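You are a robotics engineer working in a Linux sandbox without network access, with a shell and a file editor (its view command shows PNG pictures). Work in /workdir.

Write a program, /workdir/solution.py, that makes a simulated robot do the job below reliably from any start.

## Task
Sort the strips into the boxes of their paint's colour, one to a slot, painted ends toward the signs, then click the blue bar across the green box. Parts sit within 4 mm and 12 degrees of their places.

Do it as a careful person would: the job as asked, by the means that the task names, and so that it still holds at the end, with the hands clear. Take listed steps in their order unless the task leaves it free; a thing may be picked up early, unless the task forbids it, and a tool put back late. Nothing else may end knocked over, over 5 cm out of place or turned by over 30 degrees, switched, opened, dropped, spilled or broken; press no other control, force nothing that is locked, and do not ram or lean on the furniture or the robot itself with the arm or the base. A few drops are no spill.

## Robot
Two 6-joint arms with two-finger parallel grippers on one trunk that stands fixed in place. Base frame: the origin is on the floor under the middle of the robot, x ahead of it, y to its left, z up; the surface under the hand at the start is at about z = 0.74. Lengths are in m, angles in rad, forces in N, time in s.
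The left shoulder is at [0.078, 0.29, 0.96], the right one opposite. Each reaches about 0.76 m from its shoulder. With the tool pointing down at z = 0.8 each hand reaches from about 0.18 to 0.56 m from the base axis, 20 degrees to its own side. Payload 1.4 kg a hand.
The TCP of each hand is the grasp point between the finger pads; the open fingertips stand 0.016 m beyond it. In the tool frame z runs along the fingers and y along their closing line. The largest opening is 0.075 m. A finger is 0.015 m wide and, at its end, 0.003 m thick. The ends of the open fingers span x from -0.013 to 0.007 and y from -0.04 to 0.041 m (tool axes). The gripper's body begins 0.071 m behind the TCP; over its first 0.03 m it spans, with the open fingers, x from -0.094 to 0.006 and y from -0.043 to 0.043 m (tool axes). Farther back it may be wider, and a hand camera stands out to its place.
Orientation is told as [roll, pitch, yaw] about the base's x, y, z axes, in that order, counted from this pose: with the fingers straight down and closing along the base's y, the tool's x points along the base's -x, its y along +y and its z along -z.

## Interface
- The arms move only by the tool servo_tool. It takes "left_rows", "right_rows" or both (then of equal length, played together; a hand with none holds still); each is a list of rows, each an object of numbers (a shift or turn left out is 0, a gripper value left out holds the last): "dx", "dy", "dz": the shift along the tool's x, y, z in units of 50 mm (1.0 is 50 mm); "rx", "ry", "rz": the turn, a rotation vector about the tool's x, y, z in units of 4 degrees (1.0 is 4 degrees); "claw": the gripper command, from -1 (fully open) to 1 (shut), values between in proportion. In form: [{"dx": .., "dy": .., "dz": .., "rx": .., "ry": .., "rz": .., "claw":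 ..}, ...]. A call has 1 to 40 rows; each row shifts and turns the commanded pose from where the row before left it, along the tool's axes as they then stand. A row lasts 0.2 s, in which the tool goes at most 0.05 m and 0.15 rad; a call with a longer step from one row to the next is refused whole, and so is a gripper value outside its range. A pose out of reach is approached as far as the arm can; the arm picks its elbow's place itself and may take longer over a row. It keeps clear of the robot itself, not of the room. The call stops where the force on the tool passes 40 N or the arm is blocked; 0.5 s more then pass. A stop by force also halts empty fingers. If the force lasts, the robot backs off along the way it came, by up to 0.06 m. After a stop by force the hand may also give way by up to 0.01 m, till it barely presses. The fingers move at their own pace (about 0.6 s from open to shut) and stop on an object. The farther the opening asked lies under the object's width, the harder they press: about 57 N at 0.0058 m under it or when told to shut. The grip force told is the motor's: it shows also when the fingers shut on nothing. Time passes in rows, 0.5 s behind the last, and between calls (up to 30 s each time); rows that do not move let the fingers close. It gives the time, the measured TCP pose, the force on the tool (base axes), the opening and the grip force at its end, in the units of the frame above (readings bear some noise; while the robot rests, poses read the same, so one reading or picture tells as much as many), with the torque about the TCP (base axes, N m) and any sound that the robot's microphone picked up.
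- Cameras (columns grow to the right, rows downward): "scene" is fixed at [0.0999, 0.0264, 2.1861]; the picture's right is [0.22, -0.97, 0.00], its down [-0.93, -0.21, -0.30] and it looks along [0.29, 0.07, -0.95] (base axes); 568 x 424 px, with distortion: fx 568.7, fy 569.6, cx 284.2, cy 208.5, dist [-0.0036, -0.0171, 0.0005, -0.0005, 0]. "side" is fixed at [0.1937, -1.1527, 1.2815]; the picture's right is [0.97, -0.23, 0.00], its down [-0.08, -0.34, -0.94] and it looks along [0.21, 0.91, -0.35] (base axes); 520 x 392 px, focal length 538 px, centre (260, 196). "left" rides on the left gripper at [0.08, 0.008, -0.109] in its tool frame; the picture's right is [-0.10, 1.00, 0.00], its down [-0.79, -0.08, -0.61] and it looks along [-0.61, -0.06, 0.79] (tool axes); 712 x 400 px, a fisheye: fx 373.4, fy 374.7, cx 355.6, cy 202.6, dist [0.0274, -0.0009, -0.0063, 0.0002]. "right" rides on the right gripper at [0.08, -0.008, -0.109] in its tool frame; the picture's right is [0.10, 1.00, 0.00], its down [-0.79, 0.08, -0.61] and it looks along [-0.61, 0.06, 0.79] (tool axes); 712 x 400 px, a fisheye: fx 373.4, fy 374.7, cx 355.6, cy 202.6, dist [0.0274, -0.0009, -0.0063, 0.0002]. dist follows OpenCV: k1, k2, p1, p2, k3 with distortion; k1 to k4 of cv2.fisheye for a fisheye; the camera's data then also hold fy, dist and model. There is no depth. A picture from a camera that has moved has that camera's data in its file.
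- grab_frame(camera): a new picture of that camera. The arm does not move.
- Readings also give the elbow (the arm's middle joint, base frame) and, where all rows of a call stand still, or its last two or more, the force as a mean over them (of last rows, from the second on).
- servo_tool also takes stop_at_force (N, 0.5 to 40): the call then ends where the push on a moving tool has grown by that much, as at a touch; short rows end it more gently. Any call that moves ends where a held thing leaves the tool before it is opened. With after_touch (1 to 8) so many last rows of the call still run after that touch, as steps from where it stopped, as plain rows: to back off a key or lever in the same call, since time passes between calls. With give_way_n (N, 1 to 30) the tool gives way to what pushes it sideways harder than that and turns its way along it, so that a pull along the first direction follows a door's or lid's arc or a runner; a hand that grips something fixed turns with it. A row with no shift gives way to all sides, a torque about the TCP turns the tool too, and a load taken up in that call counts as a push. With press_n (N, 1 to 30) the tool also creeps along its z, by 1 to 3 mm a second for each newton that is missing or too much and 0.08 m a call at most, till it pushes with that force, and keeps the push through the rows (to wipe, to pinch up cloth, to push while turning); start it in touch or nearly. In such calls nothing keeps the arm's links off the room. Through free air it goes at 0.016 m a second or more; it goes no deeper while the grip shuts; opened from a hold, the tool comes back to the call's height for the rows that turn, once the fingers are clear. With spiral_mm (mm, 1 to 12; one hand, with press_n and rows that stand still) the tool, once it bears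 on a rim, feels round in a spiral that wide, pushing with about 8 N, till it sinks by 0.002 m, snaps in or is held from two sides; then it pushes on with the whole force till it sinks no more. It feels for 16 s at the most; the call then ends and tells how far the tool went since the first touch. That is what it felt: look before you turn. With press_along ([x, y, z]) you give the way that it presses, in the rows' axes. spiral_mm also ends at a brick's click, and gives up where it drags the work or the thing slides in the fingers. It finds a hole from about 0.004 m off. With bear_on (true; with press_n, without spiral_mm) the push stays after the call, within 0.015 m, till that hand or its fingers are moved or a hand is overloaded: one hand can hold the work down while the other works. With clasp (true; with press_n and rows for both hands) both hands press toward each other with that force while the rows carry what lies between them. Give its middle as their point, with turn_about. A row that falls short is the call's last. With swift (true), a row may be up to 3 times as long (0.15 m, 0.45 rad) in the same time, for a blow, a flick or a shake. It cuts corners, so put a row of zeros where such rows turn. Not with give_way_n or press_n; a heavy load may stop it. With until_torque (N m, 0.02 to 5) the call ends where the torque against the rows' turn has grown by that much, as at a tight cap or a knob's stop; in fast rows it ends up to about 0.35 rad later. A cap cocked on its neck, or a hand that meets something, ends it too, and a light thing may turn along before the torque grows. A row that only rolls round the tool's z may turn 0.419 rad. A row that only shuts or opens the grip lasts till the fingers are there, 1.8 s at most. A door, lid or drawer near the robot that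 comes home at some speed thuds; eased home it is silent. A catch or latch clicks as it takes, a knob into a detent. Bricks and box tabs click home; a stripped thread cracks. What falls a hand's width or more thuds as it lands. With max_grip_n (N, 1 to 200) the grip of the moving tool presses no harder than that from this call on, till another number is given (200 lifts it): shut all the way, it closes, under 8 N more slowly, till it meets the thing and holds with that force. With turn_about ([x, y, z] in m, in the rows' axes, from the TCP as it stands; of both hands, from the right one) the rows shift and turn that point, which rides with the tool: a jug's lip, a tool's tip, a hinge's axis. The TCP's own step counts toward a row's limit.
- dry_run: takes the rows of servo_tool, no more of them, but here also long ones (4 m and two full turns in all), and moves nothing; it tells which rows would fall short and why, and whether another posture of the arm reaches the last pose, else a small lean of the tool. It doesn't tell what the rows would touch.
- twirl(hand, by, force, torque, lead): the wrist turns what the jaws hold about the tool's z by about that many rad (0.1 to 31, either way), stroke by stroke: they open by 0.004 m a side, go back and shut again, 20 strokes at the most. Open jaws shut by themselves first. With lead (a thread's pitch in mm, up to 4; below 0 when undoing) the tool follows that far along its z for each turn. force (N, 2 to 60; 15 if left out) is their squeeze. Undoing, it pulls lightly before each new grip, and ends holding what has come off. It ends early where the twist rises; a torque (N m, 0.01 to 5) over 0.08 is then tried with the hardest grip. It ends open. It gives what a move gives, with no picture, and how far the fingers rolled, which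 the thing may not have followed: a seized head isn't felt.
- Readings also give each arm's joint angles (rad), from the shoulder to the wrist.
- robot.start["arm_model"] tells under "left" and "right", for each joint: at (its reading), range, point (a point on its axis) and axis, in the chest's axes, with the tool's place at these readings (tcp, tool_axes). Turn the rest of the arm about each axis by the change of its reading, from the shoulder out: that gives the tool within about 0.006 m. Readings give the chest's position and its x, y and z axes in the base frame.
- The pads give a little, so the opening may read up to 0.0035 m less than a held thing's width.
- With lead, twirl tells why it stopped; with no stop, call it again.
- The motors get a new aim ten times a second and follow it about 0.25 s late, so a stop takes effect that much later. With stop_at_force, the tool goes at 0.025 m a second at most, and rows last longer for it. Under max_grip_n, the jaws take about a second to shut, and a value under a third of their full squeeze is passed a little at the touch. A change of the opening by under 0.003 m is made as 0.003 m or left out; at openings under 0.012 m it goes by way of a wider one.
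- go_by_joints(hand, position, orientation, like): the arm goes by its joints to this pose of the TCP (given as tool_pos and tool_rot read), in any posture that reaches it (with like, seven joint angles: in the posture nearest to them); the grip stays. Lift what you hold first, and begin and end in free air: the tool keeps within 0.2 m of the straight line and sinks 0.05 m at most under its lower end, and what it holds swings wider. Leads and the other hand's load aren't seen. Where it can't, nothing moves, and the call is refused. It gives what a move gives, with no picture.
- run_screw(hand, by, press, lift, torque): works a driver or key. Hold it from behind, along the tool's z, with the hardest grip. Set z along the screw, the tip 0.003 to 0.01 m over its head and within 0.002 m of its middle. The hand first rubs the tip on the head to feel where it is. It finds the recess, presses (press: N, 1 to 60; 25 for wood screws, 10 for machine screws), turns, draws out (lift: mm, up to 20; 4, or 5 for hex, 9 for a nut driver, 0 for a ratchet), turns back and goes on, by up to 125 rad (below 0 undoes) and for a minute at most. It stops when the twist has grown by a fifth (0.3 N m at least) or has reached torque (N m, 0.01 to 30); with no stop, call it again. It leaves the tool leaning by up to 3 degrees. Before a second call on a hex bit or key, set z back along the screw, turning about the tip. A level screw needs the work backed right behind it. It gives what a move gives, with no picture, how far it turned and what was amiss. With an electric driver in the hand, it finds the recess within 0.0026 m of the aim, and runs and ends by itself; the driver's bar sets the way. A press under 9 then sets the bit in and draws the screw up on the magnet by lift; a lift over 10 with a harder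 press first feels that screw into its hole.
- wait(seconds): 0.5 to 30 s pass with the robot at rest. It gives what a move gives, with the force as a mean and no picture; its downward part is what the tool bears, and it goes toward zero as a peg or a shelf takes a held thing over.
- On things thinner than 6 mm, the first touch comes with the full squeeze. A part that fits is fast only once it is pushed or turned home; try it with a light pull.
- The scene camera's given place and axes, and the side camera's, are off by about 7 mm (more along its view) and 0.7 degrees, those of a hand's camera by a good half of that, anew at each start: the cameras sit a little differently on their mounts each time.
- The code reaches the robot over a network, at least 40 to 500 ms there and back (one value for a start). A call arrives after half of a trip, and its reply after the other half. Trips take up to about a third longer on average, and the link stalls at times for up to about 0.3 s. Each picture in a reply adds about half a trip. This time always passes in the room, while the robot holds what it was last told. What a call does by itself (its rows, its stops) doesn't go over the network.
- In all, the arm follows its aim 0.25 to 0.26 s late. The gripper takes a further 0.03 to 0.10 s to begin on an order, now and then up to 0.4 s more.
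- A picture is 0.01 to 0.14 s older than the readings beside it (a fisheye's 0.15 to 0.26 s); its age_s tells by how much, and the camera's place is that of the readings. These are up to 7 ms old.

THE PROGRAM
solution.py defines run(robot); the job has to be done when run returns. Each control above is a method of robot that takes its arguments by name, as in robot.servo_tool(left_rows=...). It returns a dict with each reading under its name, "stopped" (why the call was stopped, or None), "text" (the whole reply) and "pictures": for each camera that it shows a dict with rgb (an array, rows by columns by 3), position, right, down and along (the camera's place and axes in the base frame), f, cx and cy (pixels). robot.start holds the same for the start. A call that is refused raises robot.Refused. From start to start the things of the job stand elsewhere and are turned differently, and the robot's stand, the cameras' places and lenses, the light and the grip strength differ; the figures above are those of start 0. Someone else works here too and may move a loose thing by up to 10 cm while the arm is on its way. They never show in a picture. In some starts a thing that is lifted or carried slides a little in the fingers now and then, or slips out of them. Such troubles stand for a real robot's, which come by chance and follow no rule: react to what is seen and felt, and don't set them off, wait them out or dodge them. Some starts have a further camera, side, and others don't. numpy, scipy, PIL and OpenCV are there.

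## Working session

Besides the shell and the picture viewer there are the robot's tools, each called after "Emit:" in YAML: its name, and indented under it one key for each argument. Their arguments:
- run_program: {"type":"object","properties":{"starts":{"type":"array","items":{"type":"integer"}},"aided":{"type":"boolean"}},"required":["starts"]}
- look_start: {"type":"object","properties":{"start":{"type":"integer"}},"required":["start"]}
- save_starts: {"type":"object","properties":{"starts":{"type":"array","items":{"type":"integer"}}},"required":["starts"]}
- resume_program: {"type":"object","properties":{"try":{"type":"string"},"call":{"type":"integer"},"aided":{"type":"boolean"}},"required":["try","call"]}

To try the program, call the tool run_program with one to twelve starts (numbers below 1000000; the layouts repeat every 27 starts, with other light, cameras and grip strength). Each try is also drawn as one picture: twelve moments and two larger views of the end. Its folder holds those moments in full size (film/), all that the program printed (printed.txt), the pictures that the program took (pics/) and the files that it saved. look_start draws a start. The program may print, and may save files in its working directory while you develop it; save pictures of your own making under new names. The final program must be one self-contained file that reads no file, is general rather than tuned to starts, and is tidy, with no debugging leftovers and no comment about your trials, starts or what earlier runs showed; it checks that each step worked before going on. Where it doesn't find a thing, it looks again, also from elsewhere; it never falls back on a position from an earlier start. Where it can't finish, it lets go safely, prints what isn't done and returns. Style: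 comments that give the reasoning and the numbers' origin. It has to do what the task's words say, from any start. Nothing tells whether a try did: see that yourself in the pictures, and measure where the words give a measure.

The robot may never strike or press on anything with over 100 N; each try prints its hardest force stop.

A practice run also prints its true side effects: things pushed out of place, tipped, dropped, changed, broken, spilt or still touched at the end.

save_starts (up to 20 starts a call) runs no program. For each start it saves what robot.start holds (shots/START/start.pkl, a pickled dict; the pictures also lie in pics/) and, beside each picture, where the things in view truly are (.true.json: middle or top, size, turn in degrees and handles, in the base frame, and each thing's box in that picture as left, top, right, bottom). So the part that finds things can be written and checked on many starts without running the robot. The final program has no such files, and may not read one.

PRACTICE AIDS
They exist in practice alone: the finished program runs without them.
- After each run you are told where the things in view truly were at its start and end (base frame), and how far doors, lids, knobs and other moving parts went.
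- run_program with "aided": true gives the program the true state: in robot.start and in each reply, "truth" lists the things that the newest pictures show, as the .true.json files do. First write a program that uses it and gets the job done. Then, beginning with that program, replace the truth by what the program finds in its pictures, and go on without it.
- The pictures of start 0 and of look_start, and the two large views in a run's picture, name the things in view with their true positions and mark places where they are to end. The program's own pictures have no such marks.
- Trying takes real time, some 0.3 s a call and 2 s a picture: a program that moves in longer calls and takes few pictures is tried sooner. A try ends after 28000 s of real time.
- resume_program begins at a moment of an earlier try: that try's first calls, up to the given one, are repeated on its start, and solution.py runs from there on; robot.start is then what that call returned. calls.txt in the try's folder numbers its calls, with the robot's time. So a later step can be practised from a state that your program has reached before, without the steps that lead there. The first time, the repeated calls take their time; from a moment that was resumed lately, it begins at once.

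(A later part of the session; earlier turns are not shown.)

```bash
cd /workdir; cat src/e_job.py src/f_strips.py
```

```text
# ---------------------------------------------------------------------------------- the table

RACK_SEEN = 0.88  # a fit that is one slot off finds up to 0.85 of a rack's edges


class Table:
    """What stands where, and the moves that strips and bar have in common."""

    def __init__(self, robot):
        self.robot = robot
        self.arms = [Arm(robot, "left"), Arm(robot, "right")]
        self.working = None
        self.sightings = []  # (arm, joint angles, pose seen from the tool, whether of the boxes)
        self.boxes = {}  # the boxes' pose as each arm last saw it
        self.rack = {}  # the pose of each arm's rack
        self.fixtures = [(BASE, BODY_BULK)]  # poses and blocks of other things in the way
        self.waiting = {}  # for each arm: y of a rack slot -> (colour, painted end points ahead)
        self.placed = []  # y of the box slots that are filled

    @property
    def holder(self):
        return next((arm for arm in self.arms if arm.held is not None), None)

    def park(self, arm):
        """High at its own side: out of the other arm's way and of the scene camera's."""
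        arm.rise()
        arm.travel(shift(0.25, 0.46 * arm.side, 0.98) @ DOWN, opening=WIDE_OPEN, rest=1)

    def use(self, arm):
        """One arm works at a time (or none), the other is parked."""
        if self.working not in (None, arm):
            self.park(self.working)
        self.working = arm

    def back_off(self):
        """After a step that went wrong: straight up, slowly."""
        if self.working is not None:
            with suppress(Trouble):
                self.working.rise(speed=0.06)

    # ------------------------------------------------------------------------------ finding

    def survey(self):
        for arm in self.arms:
            self.park(arm)
        for arm in self.arms[::-1]:
            self.find_boxes(arm)
            self.find_rack(arm)
        colours = [colour for rack in self.waiting.values() for colour, _ in rack.values()]
        if any(colours.count(colour) > count for colour, (_, count) in BOXES.items()):
            raise Trouble("there are more strips of one colour than slots")

    def overviews(self, arm):
        """Pictures of the table, as many as are asked for: from the scene camera, then from the
        hand held high and turned to either side, ahead and toward the robot."""
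        self.use(None)
        view = View(self.robot.grab_frame(camera="scene")["pictures"]["scene"])
        if self.sightings:
            # Its given pose is off by 20 mm on the table; the known boxes mend that to 4 mm.
            boxes = self.boxes[self.sightings[-1][0]]
            seen, share = fit(view, boxes_shape(), boxes, spread([20, 20, 12], [FIXED, FIXED, 0.7]))
            if share > 0.6:
                view.camera = boxes @ inverse(seen) @ view.camera
        yield view
        self.use(arm)
        for x, y, z, yaw, tilt in ((0.38, 0.25, 1.02, 0.2, 0.45), (0.38, 0.15, 1.02, -0.4, 0.45),
                                   (0.46, 0.3, 1.02, 0, 0.45), (0.3, 0.12, 0.9, -0.5, -0.2)):
            arm.travel(shift(x, y * arm.side, z) @ turn(yaw=yaw * arm.side) @ tilted(tilt))
            yield arm.look()

    def look_from(self, arm, frame, back, aside, height, yaw=0.0):
        """Look at a thing from this place in its frame, or the nearest one in easy reach."""
        self.use(arm)
        for nearer, tilt in product(np.arange(0, 0.4, 0.01), (20, 25, 30, 35)):
            tool = (frame @ shift(0, aside, height) @ turn(yaw=yaw) @ shift(-back - nearer)
                    @ tilted(tilt * DEG))
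            if arm.ease(tool) > 0.12:
                arm.rise()
                arm.travel(tool, opening=WIDE_OPEN)
                return arm.look()
        raise Trouble("a thing lies out of sight")

    def find_boxes(self, arm):
        """Spot the boxes, which are screwed down facing the robot, and measure them from two
        places.  A right fit finds 0.8 of their edges or more, a wrong one under 0.45."""
        yaws, area = np.arange(-12, 13, 3) * DEG, (0.2, 0.9, -0.5, 0.5)
        for overview in self.overviews(arm):
            boxes, score = spot(overview, BOX_PATCHES, 25, yaws, area)
            boxes = self.boxes[arm] = raised(boxes, BOX_FOOT * MM)
            if score < 0.15:
                continue
            # The dark fingers show best against the boxes.
            view = self.look_from(arm, boxes, 0.07, 0.02 * arm.side, 0.11, -0.5 * arm.side)
            if not arm.find_mount(view):
                continue
            first, first_share = search(view, boxes_shape(), boxes, 0.8)
            sighting = (arm, arm.angles, inverse(arm.tool) @ first, True)
            view = self.look_from(arm, boxes, 0.06, 0.15 * arm.side, 0.09)
            second, share = search(view, boxes_shape(), first, 0.8)
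            if min(first_share, share) > 0.7:
                self.sightings += [sighting, (arm, arm.angles, inverse(arm.tool) @ second, True)]
                return self.calibrate()
        raise Trouble("the boxes are not found")

    def find_rack(self, arm):
        """Find the rack on the arm's side of the boxes and, the first time, read its paint."""
        shape = rack_shape(self.waiting.get(arm, RACK_SLOTS))
        area = (0.2, 0.8, *sorted([self.boxes[arm][1, 3] + 0.1 * arm.side, 0.8 * arm.side]))
        for overview in self.overviews(arm):
            rack, score = spot(overview, RACK_PATCHES, 15, np.arange(-45, 45, 3) * DEG, area)
            rack = rack @ shift(15 * MM)  # the brown base reaches farther back than ahead
            if score < 0.1:
                continue
            sightings, paint = [], 0
            # From several places, since a finger hides some strips in each picture.
            for aside, height in ((0, 0.14), (-0.022, 0.10), (0.022, 0.10), (0, 0.10)):
                view = self.look_from(arm, rack, 0.05, aside, height)
                rack, share = search(view, shape, rack, 0.92)
                if share > RACK_SEEN:
                    sightings.append((arm, arm.angles, inverse(arm.tool) @ rack, False))
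                    paint = paint + paint_seen(view, rack)
            if len(sightings) < 2:
                continue
            if arm not in self.waiting:
                # In every slot one colour and end has to win by far.
                second, first = np.sort(paint.reshape(len(RACK_SLOTS), -1))[:, -2:].T
                if (first < 3 * second + 4).any():
                    continue
                self.waiting[arm] = dict(zip(RACK_SLOTS, map(paint_named, paint)))
            self.sightings += sightings
            return self.calibrate()
        raise Trouble(f"the {arm.name} rack is not found")

    def find_board(self):
        """The instruction board stands somewhere behind the boxes, and is only to be avoided.  A
        right fit finds 0.8 of its edges or more."""
        arm, doubt = self.arms[0], spread([20, 20, 4], [FIXED, FIXED, 3])
        places = [levelled(self.boxes[arm], TABLE) @ shift(x, y) @ turn(yaw=yaw) for x, y, yaw
                  in product((0.13, 0.18, 0.23), np.arange(-0.2, 0.21, 0.04), (-0.15, 0, 0.15))]
        for view in self.overviews(arm):
            board, share = best_of(fit(view, board_shape(), place, doubt) for place in places)
            if share > 0.75:
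                self.fixtures.append((board, BOARD_BULK))
                for arm in self.arms:  # at the height of travel its face lies 45 mm farther
                    arm.farthest = carry(board, BOARD_BULK[0] * [0, 1, 0])[:, 0].min()
                return

    def calibrate(self):
        """Find the joint offsets with which the boxes keep one place and all things lie level.

        Each miss counts by what is to be expected: 0.04 rad for an offset, 20 mm for the boxes'
        first place, 1 to 1.5 mm and 0.25 degrees for a sighting.
        """
        boxes = levelled(next(iter(self.boxes.values())), TABLE + BOX_FOOT * MM)

        def misses(values):
            fixed = boxes @ shift(*values[12:14]) @ turn(yaw=values[14])
            parts = [values[:12] / 0.04, values[12:] / 0.02]
            for arm, angles, relative, is_boxes in self.sightings:
                offsets = values[:12].reshape(2, 6)[self.arms.index(arm)]
                seen = tool_for(angles + offsets, arm.side) @ relative
                if is_boxes:
                    parts.append(to_step(inverse(fixed) @ seen) / spread(1.5, 0.25))
                else:
                    parts.append([(seen[2, 3] - TABLE) / MM, *seen[:2, 2] / (0.25 * DEG)])
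            return np.concatenate(parts)

        result = least_squares(misses, np.zeros(15), loss="soft_l1")
        for arm, offsets in zip(self.arms, result.x[:12].reshape(2, 6)):
            arm.offsets = offsets
        for arm, angles, relative, is_boxes in self.sightings:
            seen = tool_for(angles + arm.offsets, arm.side) @ relative
            (self.boxes if is_boxes else self.rack)[arm] = seen

    def see_boxes(self, arm, view):
        """Measure the boxes anew: the arm's error changes by millimetres with its posture."""
        for doubt in (spread(4, 0.8), spread(8, 1.5)):
            boxes, share = fit(view, boxes_shape(self.placed), self.boxes[arm], doubt)
            if share > 0.6:
                self.boxes[arm] = boxes
                return boxes
        raise Trouble("the boxes are not seen")

    def see_rack(self, arm, view):
        """As see_boxes.  A rack may have been moved, so a jump needs a surer fit."""
        shape, last = rack_shape(self.waiting[arm]), self.rack[arm]
        rack, share = best_in_row(view, shape, fit(view, shape, last, spread(4, 0.8)))
        if share < (RACK_SEEN if np.linalg.norm((rack - last)[:3, 3]) > 8 * MM else 0.6):
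            raise Trouble("a rack is not where it was")
        self.rack[arm] = rack
        return rack

    # ------------------------------------------------------------------------------ handling

    def obstacles(self, arm, margin=0.0):
        """The poses and blocks of all that is in the way."""
        things = [(self.boxes[arm], BOX_BULK), *self.fixtures,
                  *((rack, RACK_BULK) for rack in self.rack.values())]
        return [(frame, bulk + [[-margin], [margin]]) for frame, bulk in things]

    def room(self, arm, points):
        """How far each point lies from the nearest obstacle."""
        return np.min([clearance(frame, bulk, points) for frame, bulk in self.obstacles(arm)], 0)

    def hand_room(self, arm, tool, opening=35 * MM):
        """The hand's clearance; only the fingers may come near the table."""
        centres, radii = hand_balls(tool, opening)
        over_table = (centres[..., 2] - radii - TABLE)[..., -len(PALM_BALLS):]
        return np.minimum((self.room(arm, centres) - radii).min(-1), over_table.min(-1))

    def reach_for(self, arm, thing, grip, see, opening, hover):
        """Bring the open fingers round a thing, after lining them up just above it.

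        see(view, guess) finds the thing's pose.  Returns that pose and the last view.
        """
        self.use(arm)
        arm.rise()
        arm.travel(raised(withdrawn(thing, grip, hover), 20 * MM), opening=opening, rest=0)
        points, along = [TIP, TIP - [0.04, 0, 0]], thing @ turn(roll=np.arcsin(grip[2, 1]))
        # The slack is along the thing, across it and in depth.  Across, the fingers have 4 mm.
        for height, slack in ((hover, np.array([8, 2.5, 8]) * MM), (0, np.array([3, 1.3, 2]) * MM)):
            for _ in range(4):
                goal = withdrawn(thing, grip, height)
                if arm.ease(goal) < -0.045:  # the reserve of reach is used up
                    raise Trouble("a thing lies out of reach")
                arm.approach(goal)
                arm.settle(goal, points, slack, along, tries=3)
                view = arm.look()
                thing = see(view, thing)
                miss = abs(arm.miss(withdrawn(thing, grip, height), points, along))
                if (miss < slack).all():
                    break
            if miss[:, 1].max() > 4 * MM:
                raise Trouble("the fingers do not line up")
        return thing, view

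    def free_place(self, arm, taker, grip, height):
        """The best pose on the bare table before the boxes for arm to put down what it holds, and
        for taker to take it with this grip.

        The least of its margins counts: the arms' ease, the thing's room beyond 25 mm and the
        hands' room beyond 8 mm.  1 mm of room is worth 0.012 and 0.02 rad.
        """
        line = np.linspace(*BAR_ENDS, 9)
        boxes, best = self.boxes[arm], (None, 0)
        edge = boxes[0, 3] - 0.34  # the table's near edge, as the scene camera shows it
        for x, y, yaw in product(np.arange(-0.26, -0.13, 0.02), np.arange(-0.3, 0.31, 0.03),
                                 np.arange(0, 360, 15) * DEG):
            place = shift(boxes[0, 3] + x, boxes[1, 3] + y, TABLE + height) @ turn(yaw=yaw)
            points = carry(place, line)
            merit = 12 * (min(*self.room(arm, points), *points[:, 0] - edge) - 25 * MM)
            for mover, tool in ((arm, place @ inverse(arm.held)), (taker, place @ grip)):
                if merit > best[1]:
                    merit = min(merit, mover.ease(tool), mover.ease(raised(tool, 80 * MM)),
                                20 * (self.hand_room(arm, tool) - 8 * MM))
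            if merit > best[1]:
                best = (place, merit)
        if best[0] is None:
            raise Trouble("there is no free place on the table")
        return best[0]

    def put_down(self, taker, grip):
        """Set what is held on the table for taker and its grip, and say where it stands."""
        arm = self.holder
        height = BAR_MIDDLE if arm.opening > BAR_SIDE * MM else STRIP_MIDDLE
        place = self.free_place(arm, taker, grip, height * MM)
        tool, width = place @ inverse(arm.held), arm.opening
        arm.lift()
        arm.travel(raised(tool, 25 * MM), rest=0)
        arm.move(raised(tool, 4 * MM), speed=0.05, rest=1)
        if not arm.press(10, 24 * MM):  # so firm that a slanting thing swings flat
            raise Trouble("the table is not felt")
        arm.relax()
        stands, grip = arm.tool @ arm.held, inverse(arm.held)
        arm.held = None
        # Fingers that are 2 mm away on each side keep a wobbling strip from tipping over.
        arm.grip(width + 5 * MM)
        arm.grip(max(24 * MM, width + 10 * MM))
        arm.move(withdrawn(stands, grip, 25 * MM), speed=0.05, rest=0)
        return levelled(stands, place[2, 3])


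# ---------------------------------------------------------------------------------- the strips

LEAST_TILT = 20 * DEG  # from here on the camera sees both combs
MOST_TILT = 39 * DEG  # the camera then hangs 20 mm above the fingertips
STRIP_OPENING = 14 * MM  # in a comb the neighbours stand 21 mm away, and a finger is 7 mm thick


def strip_grip(tilt):
    """The fingertips reach to 1 mm above the strip's lower edge, between its middle and the near
    comb: from there the camera has the near end in view."""
    return hold(32 * MM, 5 * MM, tilt)


def least_tilt(arm, strip):
    """Leaning the fingers ahead lengthens the arm's reach."""
    for tilt in np.arange(LEAST_TILT, MOST_TILT, 2 * DEG):
        if arm.ease(strip @ strip_grip(tilt)) > 0:
            return tilt
    return np.inf


class Strips:
    def __init__(self, table):
        self.table = table

    def sort(self):
        """In the order of the instruction board.  Strips that face the wrong way come last in each
        rack: they get the inner slots, where the other arm may be the better one."""
        waiting = self.table.waiting
        for colour, arm, ahead in product(BOXES, self.table.arms, (True, False)):
            for slot in [y for y, paint in waiting[arm].items() if paint == (colour, ahead)]:
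                self.sort_one(arm, slot)

    def sort_one(self, arm, rack_slot):
        table = self.table
        colour, ahead = table.waiting[arm][rack_slot]
        slot = max((y for y in BOX_SLOTS[colour] if y not in table.placed),
                   key=lambda y: y * arm.side)
        above = shift(0, slot * MM, (RIM + 12) * MM)
        tilts = {other: least_tilt(other, table.boxes[other] @ above) for other in table.arms}
        # Passing a strip over is worth 14 degrees of tilt, unless it has to be put down anyway.
        passing = (14 if ahead else 1) * DEG
        placer = min(tilts, key=lambda other: tilts[other] + passing * (other is not arm))
        if tilts[placer] > MOST_TILT:
            raise Trouble(f"a {colour} slot is out of reach")
        grip, ready = strip_grip(tilts[placer]), ahead and placer is arm
        self.pick(arm, rack_slot, tilts[placer] if ready else LEAST_TILT)
        reason = "it cannot be gripped as its slot demands"
        for _ in range(8):
            try:
                if not ready:
                    # Standing the strip on the table and taking it anew turns it round, passes it
                    # to the other arm, or mends a grip that has slid.
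                    standing = table.put_down(placer, grip) if table.holder else self.find(placer)
                    ready = self.take_up(standing, placer, grip)
                if ready:
                    self.place(placer, slot)
                    table.placed.append(slot)
                    return
            except Trouble as trouble:
                reason, ready = str(trouble), False
                table.back_off()
        raise Trouble(f"a {colour} strip does not get into its slot ({reason})")

    def pick(self, arm, slot, tilt):
        """Take a strip out of the arm's rack."""
        table = self.table
        colour, ahead = table.waiting[arm][slot]
        in_rack = shift(0, slot * MM, RACK_SEAT * MM)

        def see(view, _):
            return table.see_rack(arm, view) @ in_rack

        for _ in range(4):
            strip = table.rack[arm] @ in_rack
            grip = strip_grip(min(max(tilt, least_tilt(arm, strip)), MOST_TILT))
            try:
                strip, view = table.reach_for(arm, strip, grip, see, STRIP_OPENING, 20 * MM)
                self.take(arm, view, strip, NO_TURN if ahead else HALF_TURN)
                del table.waiting[arm][slot]
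                return
            except Trouble:
                arm.held = None
                arm.grip(STRIP_OPENING)
                table.find_rack(arm)
        raise Trouble(f"a {colour} strip cannot be taken from its rack")

    def take(self, arm, view, strip, facing):
        """Shut the fingers on the strip that this view shows between them.  facing turns the
        pose's x, which points away from the hand, toward the paint."""
        if facing is NO_TURN:  # a strip has a few millimetres of play in its rack
            strip = strip @ shift(near_end(view, strip))
        arm.held = inverse(arm.tool) @ strip @ facing
        arm.grip(0)

    def find(self, arm):
        """Look for a strip that stands on the bare table.  It scores 0.4, clutter under 0.2."""
        table = self.table
        area = (0.15, table.boxes[arm][0, 3] + 0.12, -0.6, 0.7)
        for view in table.overviews(arm):
            view.screens = table.obstacles(arm, 8 * MM)
            strip, score = spot(view, STRIP_PATCHES, 2 * STRIP_MIDDLE, ANY_YAW, area)
            if score > 0.28:
                return raised(strip, STRIP_MIDDLE * MM)
        raise Trouble("it is not found")

    def take_up(self, standing, placer, wanted):
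        """Take a strip from the table: with the grip that is wanted, or else in any way, so that
        it can be put in a better place.  Says whether it is held as wanted."""
        table, shape = self.table, strip_shape(ends=True)
        ways = [(placer, standing, wanted)] + [
            (arm, standing @ facing, strip_grip(tilt * DEG))
            for tilt, arm, facing in product((20, 30, 38, 10, 0), table.arms, (NO_TURN, HALF_TURN))]
        for arm, strip, grip in ways:
            if arm.ease(strip @ grip) > 0 and table.hand_room(arm, strip @ grip) > 5 * MM:
                break
        else:
            raise Trouble("it lies out of reach")

        def see(view, guess):
            """First its line, then its place on that line, then both.  An error in height shifts
            it lengthwise by two or three times as much, hence the several beginnings."""
            line, _ = fit(view, strip_shape(), levelled(guess, standing[2, 3]),
                          spread([FIXED, 7, FIXED], [FIXED, FIXED, 2]))
            rough, facing = lengthwise(view, line)
            return best_of(fit(view, shape, rough @ shift(along * MM) @ facing,
                               spread([4, 1, 1.5], [0.1, 1, 0.5]))
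                           for along in (0, -6, 6, -12))[0] @ facing

        strip, _ = table.reach_for(arm, strip, raised(grip, 4 * MM), see, 30 * MM, 18 * MM)
        # Seen from above, a lone strip's height is uncertain.  Fingertips on the table settle it,
        # and its near end then tells where it stands lengthwise.
        if not arm.press(4):
            raise Trouble("the table is not felt")
        view, tip = arm.look(), carry(arm.tool, TIP)
        strip, facing = lengthwise(view, levelled(strip, tip[2] + STRIP_MIDDLE * MM))
        for _ in range(3):
            strip = strip @ shift(z=carry(inverse(strip), tip)[2] + STRIP_MIDDLE * MM)
            if facing is NO_TURN:
                strip = strip @ shift(near_end(view, strip, 12))
            strip, share = refine(view, shape, strip @ facing, strip @ facing,
                                  spread([1, 2, 0.05], [0.1, 1, 1]))
            strip = strip @ facing
        if share < 0.7:
            raise Trouble("it is not between the fingers")
        self.take(arm, view, strip, facing)
        return grip is wanted and facing is NO_TURN

    def see_held(self, arm, view):
        """Correct the held strip's pose: it twists a little as the pads take it.

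        The camera looks along the strip, so it can't tell a slide from a swing between the pads.
        Both move the near end in the picture, though, and 1.3 mm is all that the box forgives.
        """
        strip, share = fit(view, strip_shape(), arm.tool @ arm.held,
                           spread([FIXED, 1, FIXED], [FIXED, FIXED, 0.8]))
        if share < 0.4 or abs(near_end(view, strip)) > 1.3 * MM:
            raise Trouble("it has moved in the fingers")
        arm.held = inverse(arm.tool) @ strip

    def place(self, arm, slot):
        """Put the held strip into a slot.

        The box is only 4 mm longer than the strip.  So the near end, which the camera sees, dips
        in first, well clear of its wall; then the strip draws back to that wall, which leaves the
        same room for the far end.  Sloping by 3.5 degrees, that end stays 10 mm higher till then.
        """
        table = self.table

        def at(x, height, slope=3.5 * DEG):
            """The tool with the strip x mm ahead, and its near lower corner at this height."""
            corner = shift(-HALF_STRIP * MM, 0, -STRIP_MIDDLE * MM)
            return (table.boxes[arm] @ shift((x - HALF_STRIP) * MM, slot * MM, height * MM)
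                    @ turn(pitch=-slope) @ inverse(corner) @ inverse(arm.held))

        def look():
            view = arm.look()
            table.see_boxes(arm, view)
            self.see_held(arm, view)

        def miss(*where):
            """The strip's misses at the near and the far comb."""
            return arm.miss(at(*where), carry(arm.held, COMBS), table.boxes[arm])

        down = BOX_SEAT - STRIP_MIDDLE
        arm.lift()
        arm.travel(at(-25, SIGN + 12), rest=0)
        arm.move(at(-4, RIM + 10), speed=0.07)
        for _ in range(3):
            look()
            arm.move(at(2.3, RIM + 4), speed=0.04)
            arm.settle(at(2.3, RIM + 4), carry(arm.held, COMBS), np.array([1.2, 2, 2]) * MM)
            arm.move(at(2.3, RIM - 4), at(-1.5, RIM - 6), speed=0.025, free=False)
            for _ in range(6):  # just above the combs, whose mouths catch 2 mm to either side
                look()
                off = miss(-1.5, RIM - 6)
                if (abs(off[:, 1]) < 1 * MM).all() and off[0, 0] < 1.2 * MM:
                    break
                arm.move(at(-1.5, RIM - 6), speed=0.03, free=arm.force[2] < 3)
            arm.move(at(-1.5, down + 6), at(-1, down - 0.5, 0), speed=0.02, free=False)
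            table.see_boxes(arm, arm.look())
            if miss(-1, down, 0)[0, 2] < 4.5 * MM:  # in a slot's mouth it would hang 5 to 9 mm high
                return self.release(arm, slot)
            arm.move(raised(arm.tool, 10 * MM), at(0, RIM + 8), speed=0.04)
        raise Trouble("it does not go in")

    def release(self, arm, slot):
        """Let go and check from aside, where a strip that is not down in both combs shows off its
        line.  Such a strip is taken again."""
        arm.relax()
        tool, held, arm.held = arm.tool, arm.held, None
        arm.grip(STRIP_OPENING - 2 * MM)
        arm.move(raised(tool, 25 * MM), speed=0.05, rest=0)
        for aside in (40, -40):
            arm.move(shift(0, aside * arm.side * MM, 50 * MM) @ tool, speed=0.1)
            view = arm.look()
            with suppress(Trouble):
                seat = self.table.see_boxes(arm, view) @ shift(0, slot * MM, BOX_SEAT * MM)
                if Crossings(view, strip_shape(), seat, 3).share(1.5) > 0.75:
                    return
        arm.move(raised(tool, 30 * MM), tool, speed=0.04, free=False)
        arm.held = held
        arm.grip(0)
        raise Trouble("it is not seated")
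```

```bash
cd /workdir; cat src/g_bar.py src/h_run.py; cat dev/wrap.py dev/t_res.py dev/t_bar.py dev/s.sh build.sh
```

```text
# ---------------------------------------------------------------------------------- the bar

BAR_OPENING = 35 * MM  # 4 mm to each side of the beam's diagonal
BAR_SEEN = 0.55  # a right fit finds about 0.8 of its edges, a wrong one 0.2
# Ways to take the bar are ranked by a cost that counts degrees of roll, with surcharges for too
# little room or reach.  The worst that is tried has about 2 mm of room between hand and sign.
GOOD_COST, WORST_COST = 60, 130


def bar_grip(back, tilt, roll=0.0):
    """The fingertips go 6 mm past the beam's middle, or until the lower one is 1 mm above the
    table."""
    lower = BAR_OPENING / 2 + 2.5 * MM
    depth = min(6 * MM, ((BAR_MIDDLE - 1) * MM - lower * abs(np.sin(roll))) / np.cos(roll))
    return hold(back, depth, tilt, roll)


def shortfall(room, ease):
    """The millimetres of room short of 14, and of reach short of 5."""
    return (14 - room / MM).clip(0), (5 - 100 * ease).clip(0)


class Bar:
    """It may stand behind the boxes, at the limit of reach; a tilted, rolled hand gets farthest."""

    def __init__(self, table):
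        self.table = table
        self.tried = None  # the poses of bar and tool in the last attempt to bring it nearer
        self.failed = []  # the tool's poses in the attempts that left it where it was
        back, tilt, roll = np.array(list(product(
            (30, 45, 60, 70, 80, 88), (4, 12, 20, 26, 30, 33, 36, 39), range(-42, 43, 3)))).T
        self.grips = np.array(list(map(bar_grip, back * MM, tilt * DEG, roll * DEG)))
        self.hovers = np.array([withdrawn(BASE, grip, 20 * MM) for grip in self.grips])
        self.costs = abs(roll) + back / 8 + abs(tilt - 20) / 3
        # Poses of the tool with a shut fingertip on a point.
        self.pokes = np.array([
            turn(yaw=aside * DEG) @ tilted(lean * DEG) @ turn(yaw=spin * DEG) @ shift(*-TIP)
            for aside, lean, spin in product(range(-30, 31, 15), range(8, 66, 3),
                                             range(-105, 106, 15))])

    def install(self):
        """A bar that can't be gripped as its notches demand is first brought to a better place."""
        table = self.table
        table.find_board()
        placer, grip, roll = self.plan_laying()
        reason = "it cannot be brought within reach"
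        for _ in range(30):
            try:
                if table.holder:
                    table.put_down(placer, grip)
                bar = self.find()
                for facing in (bar, bar @ HALF_TURN):
                    tool = facing @ grip
                    if placer.ease(tool) > 0 and table.hand_room(placer, tool) > 8 * MM:
                        self.take(placer, facing, grip)
                        snaps = placer.snaps
                        self.lay(placer, roll)
                        return self.click(placer, snaps)
                self.bring_nearer(bar)
            except Trouble as trouble:
                reason = str(trouble)
                table.back_off()
        raise Trouble(f"the bar does not get into its place ({reason})")

    # ------------------------------------------------------------------------------ seeing

    def find(self):
        """From above, for the signs hide it from a hand.  It stands on the table or on a box."""
        table, doubt = self.table, spread([5, 5, 0.1], [FIXED, FIXED, 3])
        for view in (view for arm in table.arms for view in table.overviews(arm)):
            for on_box, height in ((False, BAR_MIDDLE), (True, BOX_FOOT + BAR_SEAT + 4)):
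                bar, _ = spot(view, BAR_PATCHES, height, ANY_YAW, (0.15, 0.95, -0.7, 0.8))
                if (table.room(table.arms[0], bar[:3, 3]) < 0) == on_box:
                    bar, share = see_bar(view, raised(bar, height * MM), doubt)
                    if share > BAR_SEEN:
                        return bar
        raise Trouble("it is not found")

    def see_lying(self, arm, view, found, last):
        """Measure the bar near where it was last seen, and more widely round where it was found:
        the arm's readings can be 9 mm and 2 degrees off.  Behind a sign, the last look stands."""
        view.screens = [(self.table.boxes[arm], BOX_BULK + [[-2 * MM], [2 * MM]])]
        if len(bar_shape().seen(view, last)) < 50:  # a sixth of its edges
            return last
        doubt = spread([3, 5, 2], [FIXED, 0.6, 2])
        bar, share = best_of([see_bar(view, last, doubt), see_bar(view, found, 2 * doubt)])
        if share < BAR_SEEN:
            raise Trouble("it is not where it was")
        return bar

    def see_held(self, arm, view, doubt):
        """Correct the held bar's pose; if that fails, look farther, for it may have slid."""
        guess = arm.tool @ arm.held
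        if arm.opening < (2 * BAR_SIDE + 0.5) * MM:  # the beam lies flat against the pads
            guess = guess @ turn(roll=np.arcsin(arm.held[1, 2]) * np.sign(arm.held[1, 1]))
        for widen in (1, 4):
            bar, share = see_bar(view, guess, widen * doubt)
            if share > 0.6:
                arm.held = inverse(arm.tool) @ bar
                return
        raise Trouble("it has moved in the fingers")

    # ------------------------------------------------------------------------------ fetching

    def bring_nearer(self, bar):
        """Take the bar up if there is a good grip, else drag it toward a place that has one."""
        if self.tried is not None and np.linalg.norm((self.tried[0] - bar)[:2, 3]) < 12 * MM:
            self.failed.append(self.tried[1])
        cost, arm, facing, grip = self.best_grip(bar)
        drag = None
        if cost > GOOD_COST:  # dragging has to be clearly better, unless there is no grip at all
            drag = self.best_drag(bar, cost - 10 if cost < WORST_COST else np.inf)
        if drag is not None:
            self.tried = (bar, drag[1])
            self.drag(bar, *drag)
        elif cost < WORST_COST:
            self.tried = (bar, facing @ grip)
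            self.fetch(arm, facing, grip)
        else:
            raise Trouble("it lies out of reach")

    def setbacks(self, tools):
        """An added cost for each failed attempt from a like pose, so that another gets its turn."""
        return sum(30 * (abs(tools - failed).max((1, 2)) < 0.15) for failed in self.failed)

    def best_grip(self, bar):
        """The best way to take the bar up: its cost, the arm, the bar's pose and the grip."""
        best = (np.inf, None, None, None)
        for arm, facing in product(self.table.arms, (bar, bar @ HALF_TURN)):
            ease = arm.ease(facing @ self.grips)
            near = np.flatnonzero(ease > -0.03)
            tools = facing @ np.stack([self.grips[near], self.hovers[near]])
            room = self.table.hand_room(arm, tools).min(0)
            room += bar[2, 3] - TABLE - BAR_MIDDLE * MM  # on a box, the fingers may dip into it
            tight, far = shortfall(room, ease[near])
            costs = self.costs[near] + 8 * tight + 4 * far + self.setbacks(tools[0])
            if costs.min(initial=np.inf) < best[0]:
                best = (costs.min(), arm, facing, self.grips[near[costs.argmin()]])
        return best

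    def best_drag(self, bar, limit):
        """The best drag that costs less than limit with the grip after it: the arm, the tool's
        first pose, a step of 20 mm and their number.  None if there is none.

        The bar is 24 mm high and 22 mm wide: drawn over 25 degrees off its length, it might tip.
        """
        table, goals, best = self.table, [], None
        for end, veer in product((0, 180), range(-24, 25, 12)):
            step = (bar @ turn(yaw=(end + veer) * DEG))[:3, 0] * 20 * MM
            for count in range(2, 17, 2):
                goal = shift(*count * step) @ bar
                line = carry(goal, np.linspace(*BAR_ENDS, 9))
                if table.room(table.arms[0], line).min() < (BAR_SIDE + 4) * MM:
                    break
                goals.append((self.best_grip(goal)[0] + 2 * count + abs(veer) / 4, step, count))
        for goal_cost, step, count in sorted(goals, key=lambda goal: goal[0])[:8]:
            if goal_cost < min(limit, WORST_COST):
                cost, arm, start, count = self.best_stroke(bar, step, count)
                if goal_cost + cost < limit:
                    limit, best = goal_cost + cost, (arm, start, step, count)
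        return best

    def best_stroke(self, bar, step, count):
        """The best way to draw the bar by up to so many steps: its cost, the arm, the tool's first
        pose and the number of steps.  A stroke that ends early costs more.

        A shut fingertip on its top reaches 50 mm farther than a grip, and fits between the signs.
        """
        best = (np.inf, None, None, 0)
        for arm, along in product(self.table.arms, np.arange(-80, 81, 20) * MM):
            tools = arm.facing(bar @ shift(along, 0, BEAM * MM)) @ self.pokes
            risks = np.zeros(len(tools))
            for done in range(count + 1):
                moved = shift(*done * step) @ tools
                ease, room = arm.ease(moved), self.table.hand_room(arm, moved, 0)
                tight, far = shortfall(room, ease)
                free = (ease > -0.03) & (room > 4 * MM)
                if not free.any():
                    break
                tools, risks = tools[free], np.maximum(risks, 5 * tight + 2 * far)[free]
                costs = risks + self.setbacks(tools) + 15 * np.log(count / max(done, 1))
                if done >= 2 and costs.min() < best[0]:
                    best = (costs.min(), arm, tools[costs.argmin()], done)
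        return best

    def drag(self, found, arm, start, step, count):
        """Draw the bar along the table.  It follows a finger that bears on it with 2 N or more."""
        self.table.use(arm)
        arm.travel(raised(start, 25 * MM), opening=0)
        bar = found
        for height in (14, 5):
            bar = self.see_lying(arm, arm.look(), found, bar)
            touch = raised(shift(*(bar - found)[:3, 3]) @ start, height * MM)
            arm.move(touch, speed=0.04)
        arm.settle(touch, [TIP], 2 * MM)
        touch, bearing = raised(touch, -6 * MM), arm.bearing(3.5)
        arm.move(touch, speed=0.02, free=False, rest=0)
        arm.follow([touch], rest=3, free=False, bearing=bearing)
        for _ in range(count):
            last, touch = touch, shift(*step) @ touch
            arm.follow(between(last, touch, 7 * MM, 1), rest=1, free=False, bearing=bearing)
            if (abs(arm.miss(touch, [TIP])) > np.array([15, 15, 8]) * MM).any():
                break  # the finger is caught, or has slid off
        arm.relax()
        arm.lift()

    def fetch(self, arm, bar, grip):
        """Take the bar up and see how it is held: nearer the shoulder, with no sign in the way,
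        but no nearer than 0.35 m, where it would meet the robot's body."""
        self.take(arm, bar, grip)
        back = np.clip(np.linalg.norm(arm.from_shoulder(arm.tool)) - 0.35, 0, 0.13)
        arm.travel(arm.cleared(shift(*arm.facing(arm.tool)[:3, 0] * -back) @ arm.tool))
        self.see_held(arm, arm.look(), spread([4, 2, 2], [4, 2, 2]))

    def take(self, arm, found, grip):
        """Take the bar from the table.  A rolled hand holds the beam by two opposite edges, which
        lie so low that the lower finger has to feel for the table."""
        def see(view, last):
            return self.see_lying(arm, view, found, last)

        bar, _ = self.table.reach_for(arm, found, raised(grip, 3 * MM), see, BAR_OPENING, 20 * MM)
        if abs(grip[2, 1]) > np.sin(15 * DEG):
            arm.press(5, way=(bar @ grip - withdrawn(bar, grip, 1))[:3, 3])
            bar = see(arm.look(), bar)
        # Not quite shut at first: if the upper finger misses its edge, the lower one only nudges
        # the bar by 4 mm.  On the beam the fingers read 21 mm or more.
        arm.grip(18.5 * MM, rest=4)
        if arm.opening < 20 * MM:
            arm.grip(BAR_OPENING)
            raise Trouble("the fingers have missed it")
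        arm.held = inverse(arm.tool) @ bar
        arm.held[1, 3] = 0  # the fingers centre it
        arm.grip(0)
        arm.lift()
        arm.rise()

    # ------------------------------------------------------------------------------ fitting

    def seat(self, arm):
        """The bar's pose in the notches, with its x pointing away from this arm's side."""
        return self.table.boxes[arm] @ shift(z=BAR_SEAT * MM) @ turn(yaw=-arm.side * np.pi / 2)

    def plan_laying(self):
        """The arm, grip and roll with which the bar reaches its notches most nearly level.  Less
        weight goes to a grip near its middle, an upright hand and ease; a tie, to the left arm."""
        options = []
        for arm, back, tilt, roll in product(self.table.arms, (40, 55, 70), (22, 30, 36),
                                             range(-24, 25, 2)):
            grip = bar_grip(back * MM, tilt * DEG)
            tool = self.seat(arm) @ turn(roll * DEG) @ grip
            ease = min(arm.ease(tool), arm.ease(raised(tool, 20 * MM)))
            if ease > 0.03:
                cost = abs(roll) + back / 15 + tilt / 8 - 10 * min(ease, 0.3) - arm.side
                options.append((cost, arm, grip, roll * DEG))
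        if not options:
            raise Trouble("the notches are out of reach")
        return min(options, key=lambda option: option[0])[1:]

    def lay(self, arm, roll):
        """Lay the bar into the green box's notches.

        Its legs straddle the box with 2 mm of play.  So the near leg goes down first, clear of its
        wall, and is brought up against it.  The notches leave as little: a bar that has landed
        on the rim drops into them when the loosened fingers stroke it from side to side.
        """
        def at(x, height, slope=5 * DEG):
            """The tool with the bar's near end this far along and above its seat."""
            end = shift(-HALF_BAR * MM)
            return (self.seat(arm) @ shift(x * MM, 0, height * MM) @ end @ turn(roll, -slope)
                    @ inverse(end) @ inverse(arm.held))

        def look():
            """Measure bar and boxes, and say how far the near end lies above its seat."""
            view = arm.look()
            self.see_held(arm, view, spread([2, 1, 1], [2, 1, 1]))
            self.table.see_boxes(arm, view.without_blue())
            return carry(inverse(self.seat(arm)) @ arm.tool @ arm.held, BAR_ENDS[0])[2]

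        arm.travel(at(0, 45), rest=0)
        arm.move(at(-3, 30), speed=0.05)
        look()
        for _ in range(3):
            arm.move(raised(arm.tool, max(0, (at(-3, 20) - arm.tool)[2, 3])), at(-3, 22),
                     speed=0.05)
            look()
            arm.move(at(-3, 19), speed=0.04)  # the leg then hangs 4 mm above the rim
            arm.settle(at(-3, 19), carry(arm.held, BAR_ENDS), np.array([1.3, 2, 3]) * MM,
                       self.seat(arm))
            arm.move(at(-3, 0), speed=0.02, free=False)
            if look() < 5 * MM:  # a leg that stands on the wall holds it 7 mm up
                break
        arm.move(at(4.5, 1), at(4, 0, 0), speed=0.02, free=False)
        arm.relax()
        level, arm.held = at(1, 3, 0), None
        arm.grip(28 * MM)  # with 3 mm to each side, strokes of 5.5 mm move it by 2.5 mm
        across = self.seat(arm)[:3, 1] * 5.5 * MM
        arm.move(shift(*across) @ level, shift(*-across) @ level, level, speed=0.02, free=False)
        arm.grip(BAR_OPENING)
        arm.move(raised(arm.tool, 30 * MM), speed=0.05, rest=0)

    def click(self, arm, snaps):
        """Check that the bar lies in its notches, and press its middle with the shut fingertips
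        until the arm has heard more than so many snaps.  It snaps at a reading of about 22 N."""
        def above(height, tilt):
            top = arm.facing(raised(self.seat(arm), (BEAM + height) * MM))
            return top @ tilted(tilt * DEG) @ shift(*-TIP)

        tilt = next((tilt for tilt in range(20, 44, 2) if arm.ease(above(0, tilt)) > 0.1), 44)
        for _ in range(3):
            if arm.snaps > snaps:
                return
            arm.travel(above(60, tilt), opening=0, rest=4)
            view = arm.look()
            self.table.see_boxes(arm, view.without_blue())
            bar, share = see_bar(view, self.seat(arm), spread([1.5, 2, 3], [3, 1.5, 0.7]))
            off = carry(inverse(self.seat(arm)) @ bar, BAR_ENDS) - BAR_ENDS
            if share < BAR_SEEN or abs(off).max() > 4 * MM:  # on the rim it lies 7 mm too high
                raise Trouble("it does not lie in its notches")
            arm.move(above(8, tilt), speed=0.05)
            arm.settle(above(6, tilt), [TIP], 2 * MM)
            arm.press(28, 34 * MM, step=2 * MM)
            arm.relax()
            arm.move(above(30, tilt), speed=0.05, rest=0)
        if arm.snaps == snaps:
            raise Trouble("it does not snap in")


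# ---------------------------------------------------------------------------------- the job

def run(robot):
    table = Table(robot)
    slots = sum(count for _, count in BOXES.values())
    try:
        table.survey()
        Strips(table).sort()
        Bar(table).install()
        print(f"Done: {len(table.placed)} strips are in their slots and the bar has clicked in.")
    except (Trouble, robot.Refused) as trouble:
        print(f"Not done: {slots - len(table.placed)} of {slots} strips are not in their slots and "
              f"the bar has not clicked in, because {trouble}.")
    # What is still held is set down on the table, and the hands go clear.
    for _ in range(3):
        with suppress(Trouble, robot.Refused):
            table.back_off()
            if table.holder:
                table.put_down(table.holder, inverse(table.holder.held))
            table.use(None)
            return
    print("An arm could not set down its load or go clear; it stays where it is.")


# ---- development wrapper
import pickle as _pk, traceback as _tb
np.set_printoptions(precision=4, suppress=True, linewidth=200)
_LOG = []
_TXT = []
def note(*a):
    _TXT.append('[%d %.0f] ' % (_Proxy.npic, _Proxy.time) + ' '.join(str(np.round(x, 2)) if isinstance(x, (np.ndarray, float, np.floating)) else str(x) for x in a))
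class _Proxy:
    npic = 0; time = 0
    def __init__(s, r):
        s._r = r; s.start = r.start; s.Refused = r.Refused; _LOG.append(('start', {}, r.start))
    def __getattr__(s, n):
        f = getattr(s._r, n)
        def g(**k):
            r = f(**k); d = dict(r)
            if d.get('pictures'):
                _Proxy.npic += 1
                d['pictures'] = {c: dict(p, rgb=cv2.imencode('.png', p['rgb'])[1]) for c, p in d['pictures'].items()}
            _Proxy.time = r.get('time', _Proxy.time)
            if r.get('stopped') or 'out of reach' in r.get('text', ''): note('STOP', r.get('stopped'), [l for l in r['text'].split('\n') if 'reach' in l])
            for key in r:
                if 'sound' in key or 'hear' in key: note('SOUND', key, r[key])
            _LOG.append((n, k, d)); return r
        return g
import sys as _sys
_FITS = []
def _who(n=2):
    f = _sys._getframe(n)
    while f.f_code.co_name in ('<genexpr>', '<listcomp>', 'best_of', 'w', 'fit', 'see_bar'): f = f.f_back
    return f.f_code.co_name
_fit, _see_bar, _refine, _lengthwise, _near_end, _spot, _search = fit, see_bar, refine, lengthwise, near_end, spot, search
_BAR_ROWS = len(bar_shape().rows)
def _keep(view, rows, guess, doubt, r, what):
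    note(what, r[1], to_step(inverse(guess) @ r[0]) * 1000, r[0][:3, 3] * 1000)
    _FITS.append(dict(pic=_Proxy.npic, camera=view.camera, blind=np.packbits(view.blind), screens=view.screens, rows=rows, guess=guess, doubt=doubt, frame=r[0], share=r[1])); return r
def fit(view, shape, guess, doubt):
    r = _fit(view, shape, guess, doubt); who = _who()
    return r if len(shape.rows) == _BAR_ROWS or who in ('sweep', 'best_in_row', 'find_board') else _keep(view, len(shape.rows), guess, doubt, r, 'fit:' + who)
def see_bar(view, guess, doubt):
    return _keep(view, _BAR_ROWS, guess, doubt, _see_bar(view, guess, doubt), 'bar:' + _who())
def refine(view, shape, frame, guess, doubt, *a):
    r = _refine(view, shape, frame, guess, doubt, *a)
    if _sys._getframe(1).f_code.co_name == 'take_up': note('touched', r[1], to_step(inverse(guess) @ r[0]) * 1000, r[0][:3, 3] * 1000)
    return r
def lengthwise(view, strip):
    r = _lengthwise(view, strip); note('lengthwise', (inverse(strip) @ r[0])[0, 3] * 1000, r[1] is NO_TURN); return r
def near_end(*a):
    r = _near_end(*a); note('end', r * 1000); return r
def spot(view, patches, *a):
    r = _spot(view, patches, *a); note('spot', patches[0][0], r[0][:2, 3] * 1000, np.arctan2(r[0][1, 0], r[0][0, 0]) / DEG, r[1]); return r
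def search(*a):
    r = _search(*a); note('search', r[1]); return r
def _trouble(s, m):
    Exception.__init__(s, m); note('TROUBLE', _who(), m)
Trouble.__init__ = _trouble
def _trace(cls, name, after=None):
    f = getattr(cls, name)
    def w(s, *a, **k):
        if after is None: note('>', name, *[x.name if isinstance(x, Arm) else x[:3, 3] * 1000 if isinstance(x, np.ndarray) and x.shape == (4, 4) else x for x in a])
        r = f(s, *a, **k)
        if after is not None: note('<', name, *after(s, r, a))
        return r
    setattr(cls, name, w)
for _c, _n in ((Strips, 'sort_one'), (Strips, 'take_up'), (Strips, 'place'), (Bar, 'drag'), (Bar, 'fetch'), (Bar, 'take'), (Bar, 'lay'), (Bar, 'click'), (Table, 'put_down')): _trace(_c, _n)
_trace(Arm, 'press', lambda s, r, a: (r, s.tool[:3, 3] * 1000, s.force))
_trace(Table, 'calibrate', lambda s, r, a: [x.offsets * 1000 for x in s.arms])
_trace(Table, 'free_place', lambda s, r, a: (r[:3, 3] * 1000, np.arctan2(r[1, 0], r[0, 0]) / DEG))
_trace(Strips, 'take', lambda s, r, a: (to_step(inverse(a[0].held))[:3] * 1000,))
_share = Crossings.share
def _sh(s, within=1.0):
    r = _share(s, within)
    if within == 1.5: note('seated', r)
    return r
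Crossings.share = _sh
_run = run
def run(robot):
    try:
        p = _Proxy(robot); _run(p); p.grab_frame(camera='scene')
    except BaseException:
        note(_tb.format_exc()); print(_tb.format_exc()[-600:])
    finally:
        open('notes.txt', 'w').write('\n'.join(_TXT) + '\n'); _pk.dump(_LOG, open('log.pkl', 'wb')); _pk.dump(_FITS, open('fits.pkl', 'wb'))
_trace(Table, 'find_board', lambda s, r, a: ([f[0][:3, 3] * 1000 for f in s.fixtures], s.arms[0].farthest * 1000))


def resumed(robot):
    start = dict(robot.wait(seconds=0.5))
    start["pictures"] = {n: robot.grab_frame(camera=n)["pictures"][n] for n in ("left", "right")}
    robot.start = start
    _LOG[0] = ("start", {}, start); del _LOG[1:]; _Proxy.npic = 0
    table = Table(robot)
    table.waiting = {arm: {} for arm in table.arms}
    global RACK_SEEN
    RACK_SEEN = 0.8
    table.survey()
    table.placed = [y for slots in BOX_SLOTS.values() for y in slots]
    return table


def run(robot):
    table = resumed(robot)
    Bar(table).install()
    table.use(None)


def run(robot):
    table = Table(robot)
    table.survey()
    Bar(table).fit()
    table.use(None)
#!/bin/bash
# summary of a batch
for d in /workdir/runs/$1_*; do echo "== $(basename $d) seated $(grep -c '] seated' $d/notes.txt) min $(grep '] seated' $d/notes.txt | awk '{print $4}' | sort -n | head -1) ups $(grep -c '> take_up' $d/notes.txt) pics $(tail -1 $d/notes.txt | cut -d']' -f1)] $(grep -c 'heard snap' $d/notes.txt) snap"; grep -E 'TROUBLE|STOP|SOUND|Error' $d/notes.txt | grep -v 'heard snap' | tr -s ' ' | cut -c1-120 | head -${2:-10}; done
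#!/bin/bash
# build.sh [extra files]: the source parts plus the logging wrapper
cd /workdir; cat src/[a-z]_*.py "$@" dev/wrap.py > solution.py; python -c "import solution"
```

```bash
cd /workdir; for d in runs/02[0-9]_* ; do [ -f $d/notes.txt ] || continue; echo -n "$(basename $d): "; grep -A60 '> click' $d/notes.txt | grep -E 'bar:click|< press|heard' | tr -s ' ' | cut -c1-140 | head -3 | tr '\n' '|'; echo; done | cut -c1-330
```

```text
021_start10: 
022_start200: 
022_start205: 
022_start212: 
022_start216: 
023_start0: 
023_start23: 
024_start298: 
024_start301: 
024_start308: 
024_start313: 
025_start299: 
025_start300: 
025_start302: 
025_start303: 
025_start304: 
025_start307: 
025_start315: 
025_start316: 
026_start305: 
026_start306: 
026_start309: 
026_start310: 
026_start311: 
026_start312: 
026_start326: 
027_start297: 
027_start314: 
027_start317: 
027_start318: 
027_start319: 
027_start320: 
027_start321: 
027_start322: 
027_start323: 
028_start407: [172 808] bar:click 0.95 [ 1.11 0.73 0.49 6.14 -0.34 1.3 ] [514.09 48.3 781.81]|[172 822] SOUND heard snap|[172 822] < press True [510.96 50.47 804.15] [-3.7 1.8 21.1]|
028_start414: [223 1274] bar:click 0.96 [ 0.84 0.9 0.49 7.83 -3.77 -3.11] [511.69 102.91 784. ]|[223 1288] SOUND heard snap|[223 1288] < press True [513.89 102.62 805.3 ] [-4.6 2. 21.7]|
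028_start426: 
028_start428: [167 905] bar:click 0.91 [ 1.15 0.67 1.94 -7.91 4.17 -2.32] [619.26 -48.86 784.32]|[167 924] SOUND heard snap|[167 924] < press True [618.7 -50.54 802.34] [-7.7 -4.6 20.6]|
029_start414: [95 1453] bar:click 0.92 [ 1.02 -0.11 -0.67 4.99 -5.59 -3.03] [510.33 105.04 783.07]|[95 1472] < press True [508.92 106.55 803.93] [-6.8 2.6 28.4]|[96 1476] bar:click 0.91 [ 1.13 0.04 -0.7 6.85 -5.05 -2.83] [510.75 103.95 783.13]|
```

```bash
cd /workdir; ls runs/029*; cat runs/029*/printed.txt | head; grep -n -E 'click|< press|heard' runs/029*/notes.txt | tr -s ' ' | cut -c1-160 | head -50
```

```text
calls.txt
film
film.png
fits.pkl
log.pkl
notes.txt
pics
printed.txt
solution.py
Traceback (most recent call last):
  File "solution.py", line 1917, in run
    p = _Proxy(robot); _run(p); p.grab_frame(camera='scene')
                       ~~~~^^^
  File "solution.py", line 1836, in run
    Bar(table).install()
    ~~~~~~~~~~~~~~~~~~^^
  File "solution.py", line 1531, in install
    raise Trouble(f"the bar does not get into its place ({reason})")
<run_path>.Trouble: the bar does not get into its place (it does not snap in)
155:[66 1271] < press True [690.61 482.56 761. ] [-10.7 -4.5 16.5]
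192:[79 1348] < press True [674.26 472.15 760.36] [-1.1 -5. 14.7]
198:[81 1377] < press True [ 270.15 -120.19 770.29] [-0.6 0.6 10.3]
228:[94 1448] > click left 0
230:[95 1453] bar:click 0.92 [ 1.02 -0.11 -0.67 4.99 -5.59 -3.03] [510.33 105.04 783.07]
231:[95 1472] < press True [508.92 106.55 803.93] [-6.8 2.6 28.4]
233:[96 1476] bar:click 0.91 [ 1.13 0.04 -0.7 6.85 -5.05 -2.83] [510.75 103.95 783.13]
234:[96 1492] < press True [509.06 105.26 803.87] [-5. 3.7 28.1]
236:[97 1497] bar:click 0.93 [ 1.1 0.18 -0.63 4.94 -5.16 -3.12] [511.26 104.95 783.17]
237:[97 1515] < press True [508.9 106.43 799.97] [-7.6 3.2 28.6]
238:[97 1518] TROUBLE click it does not snap in
258:[104 1564] < press True [289.01 -18.48 766.18] [-0.1 0.1 15.9]
280:[113 1622] > click left 0
282:[114 1627] bar:click 0.93 [ 1.21 0.08 -0.59 7.52 -6.63 -5.43] [511.06 105.12 783.65]
283:[114 1644] < press True [509.72 105.65 803.87] [-6.4 4.3 28.9]
285:[115 1649] bar:click 0.91 [ 1.29 0.77 -0.43 3.36 -6.8 -3.63] [511.27 104.22 783.58]
286:[115 1666] < press True [507.47 105.39 803.06] [-6.2 1.6 29.7]
288:[116 1671] bar:click 0.92 [ 1.09 0.47 -0.07 -0.97 -5.81 -3.29] [510.54 103.7 783.26]
289:[116 1686] < press True [506.92 107.07 803.47] [-5.2 2.5 29. ]
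290:[116 1688] TROUBLE click it does not snap in
304:[120 1727] < press True [289.12 -54.12 766.96] [-0.8 1.9 12.3]
330:[131 1793] > click left 0
332:[132 1798] bar:click 0.92 [ 1.43 -0.23 -0.35 2.21 -6.74 -4.03] [510.15 104.58 783.26]
333:[132 1814] < press True [508.12 105.77 804.2 ] [-5.5 1.5 28.8]
335:[133 1819] bar:click 0.92 [ 1.4 -0.29 -0.14 0.47 -5.65 -3.91] [510.47 104.06 783.65]
336:[133 1835] < press True [509. 105.44 804.14] [-7. 3.2 28.8]
338:[134 1840] bar:click 0.92 [ 1.58 -0.05 -0.26 3.02 -4.82 -2.82] [510.66 104.17 783.82]
339:[134 1859] < press True [509.86 106.08 801.35] [-7.1 3.9 29.9]
340:[134 1862] TROUBLE click it does not snap in
358:[140 1911] < press True [296.46 99.49 764.19] [-0.1 0.9 11. ]
384:[151 1978] > click left 0
386:[152 1983] bar:click 0.93 [ 1.53 -0.35 -0.32 0.15 -9.08 -4.97] [509.89 104.37 783.35]
387:[152 2000] < press True [507.51 106.17 802.97] [-4.3 2.2 30.3]
389:[153 2005] bar:click 0.92 [ 1.49 0.07 -0.21 -2.05 -9.65 -6.06] [510.91 104.83 783.71]
390:[153 2021] < press True [507.62 107.14 804.88] [-4.5 1.8 28.4]
392:[154 2026] bar:click 0.92 [ 1.9 0.28 -0.2 2.77 -7.11 -3.77] [511.1 103.78 783.71]
393:[154 2044] < press True [507.72 105.34 802.89] [-5.5 2.2 29.1]
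394:[154 2047] TROUBLE click it does not snap in
410:[159 2106] < press True [260.71 260.62 766.63] [ 0.5 0.2 11.2]
430:[167 2167] > click left 0
432:[168 2172] bar:click 0.92 [ 0.94 0.22 -0.71 7.13 -2.48 -3.65] [510.57 104.88 782.97]
433:[168 2189] < press True [509.03 106.11 803.06] [-5.9 2.6 29.4]
435:[169 2194] bar:click 0.93 [ 1.02 0.72 -0.4 5.2 -1.57 -0.07] [511.12 103.88 783.4 ]
436:[169 2211] < press True [507.9 105.63 803.07] [-6.3 2.4 29.4]
438:[170 2216] bar:click 0.93 [ 0.94 0.89 -0.65 8.15 -4.75 -2.32] [511.75 104.81 783.24]
439:[170 2234] < press True [507.61 107.86 801.42] [-5.9 2.2 29.6]
440:[170 2236] TROUBLE click it does not snap in
456:[175 2293] < press True [287.88 -13.71 765.1 ] [ 0.6 0.8 12.6]
474:[182 2345] > click left 0
476:[183 2350] bar:click 0.9 [-2.16 0.83 0.61 14.39 50.28 5.01] [511.41 107.81 784.77]
```

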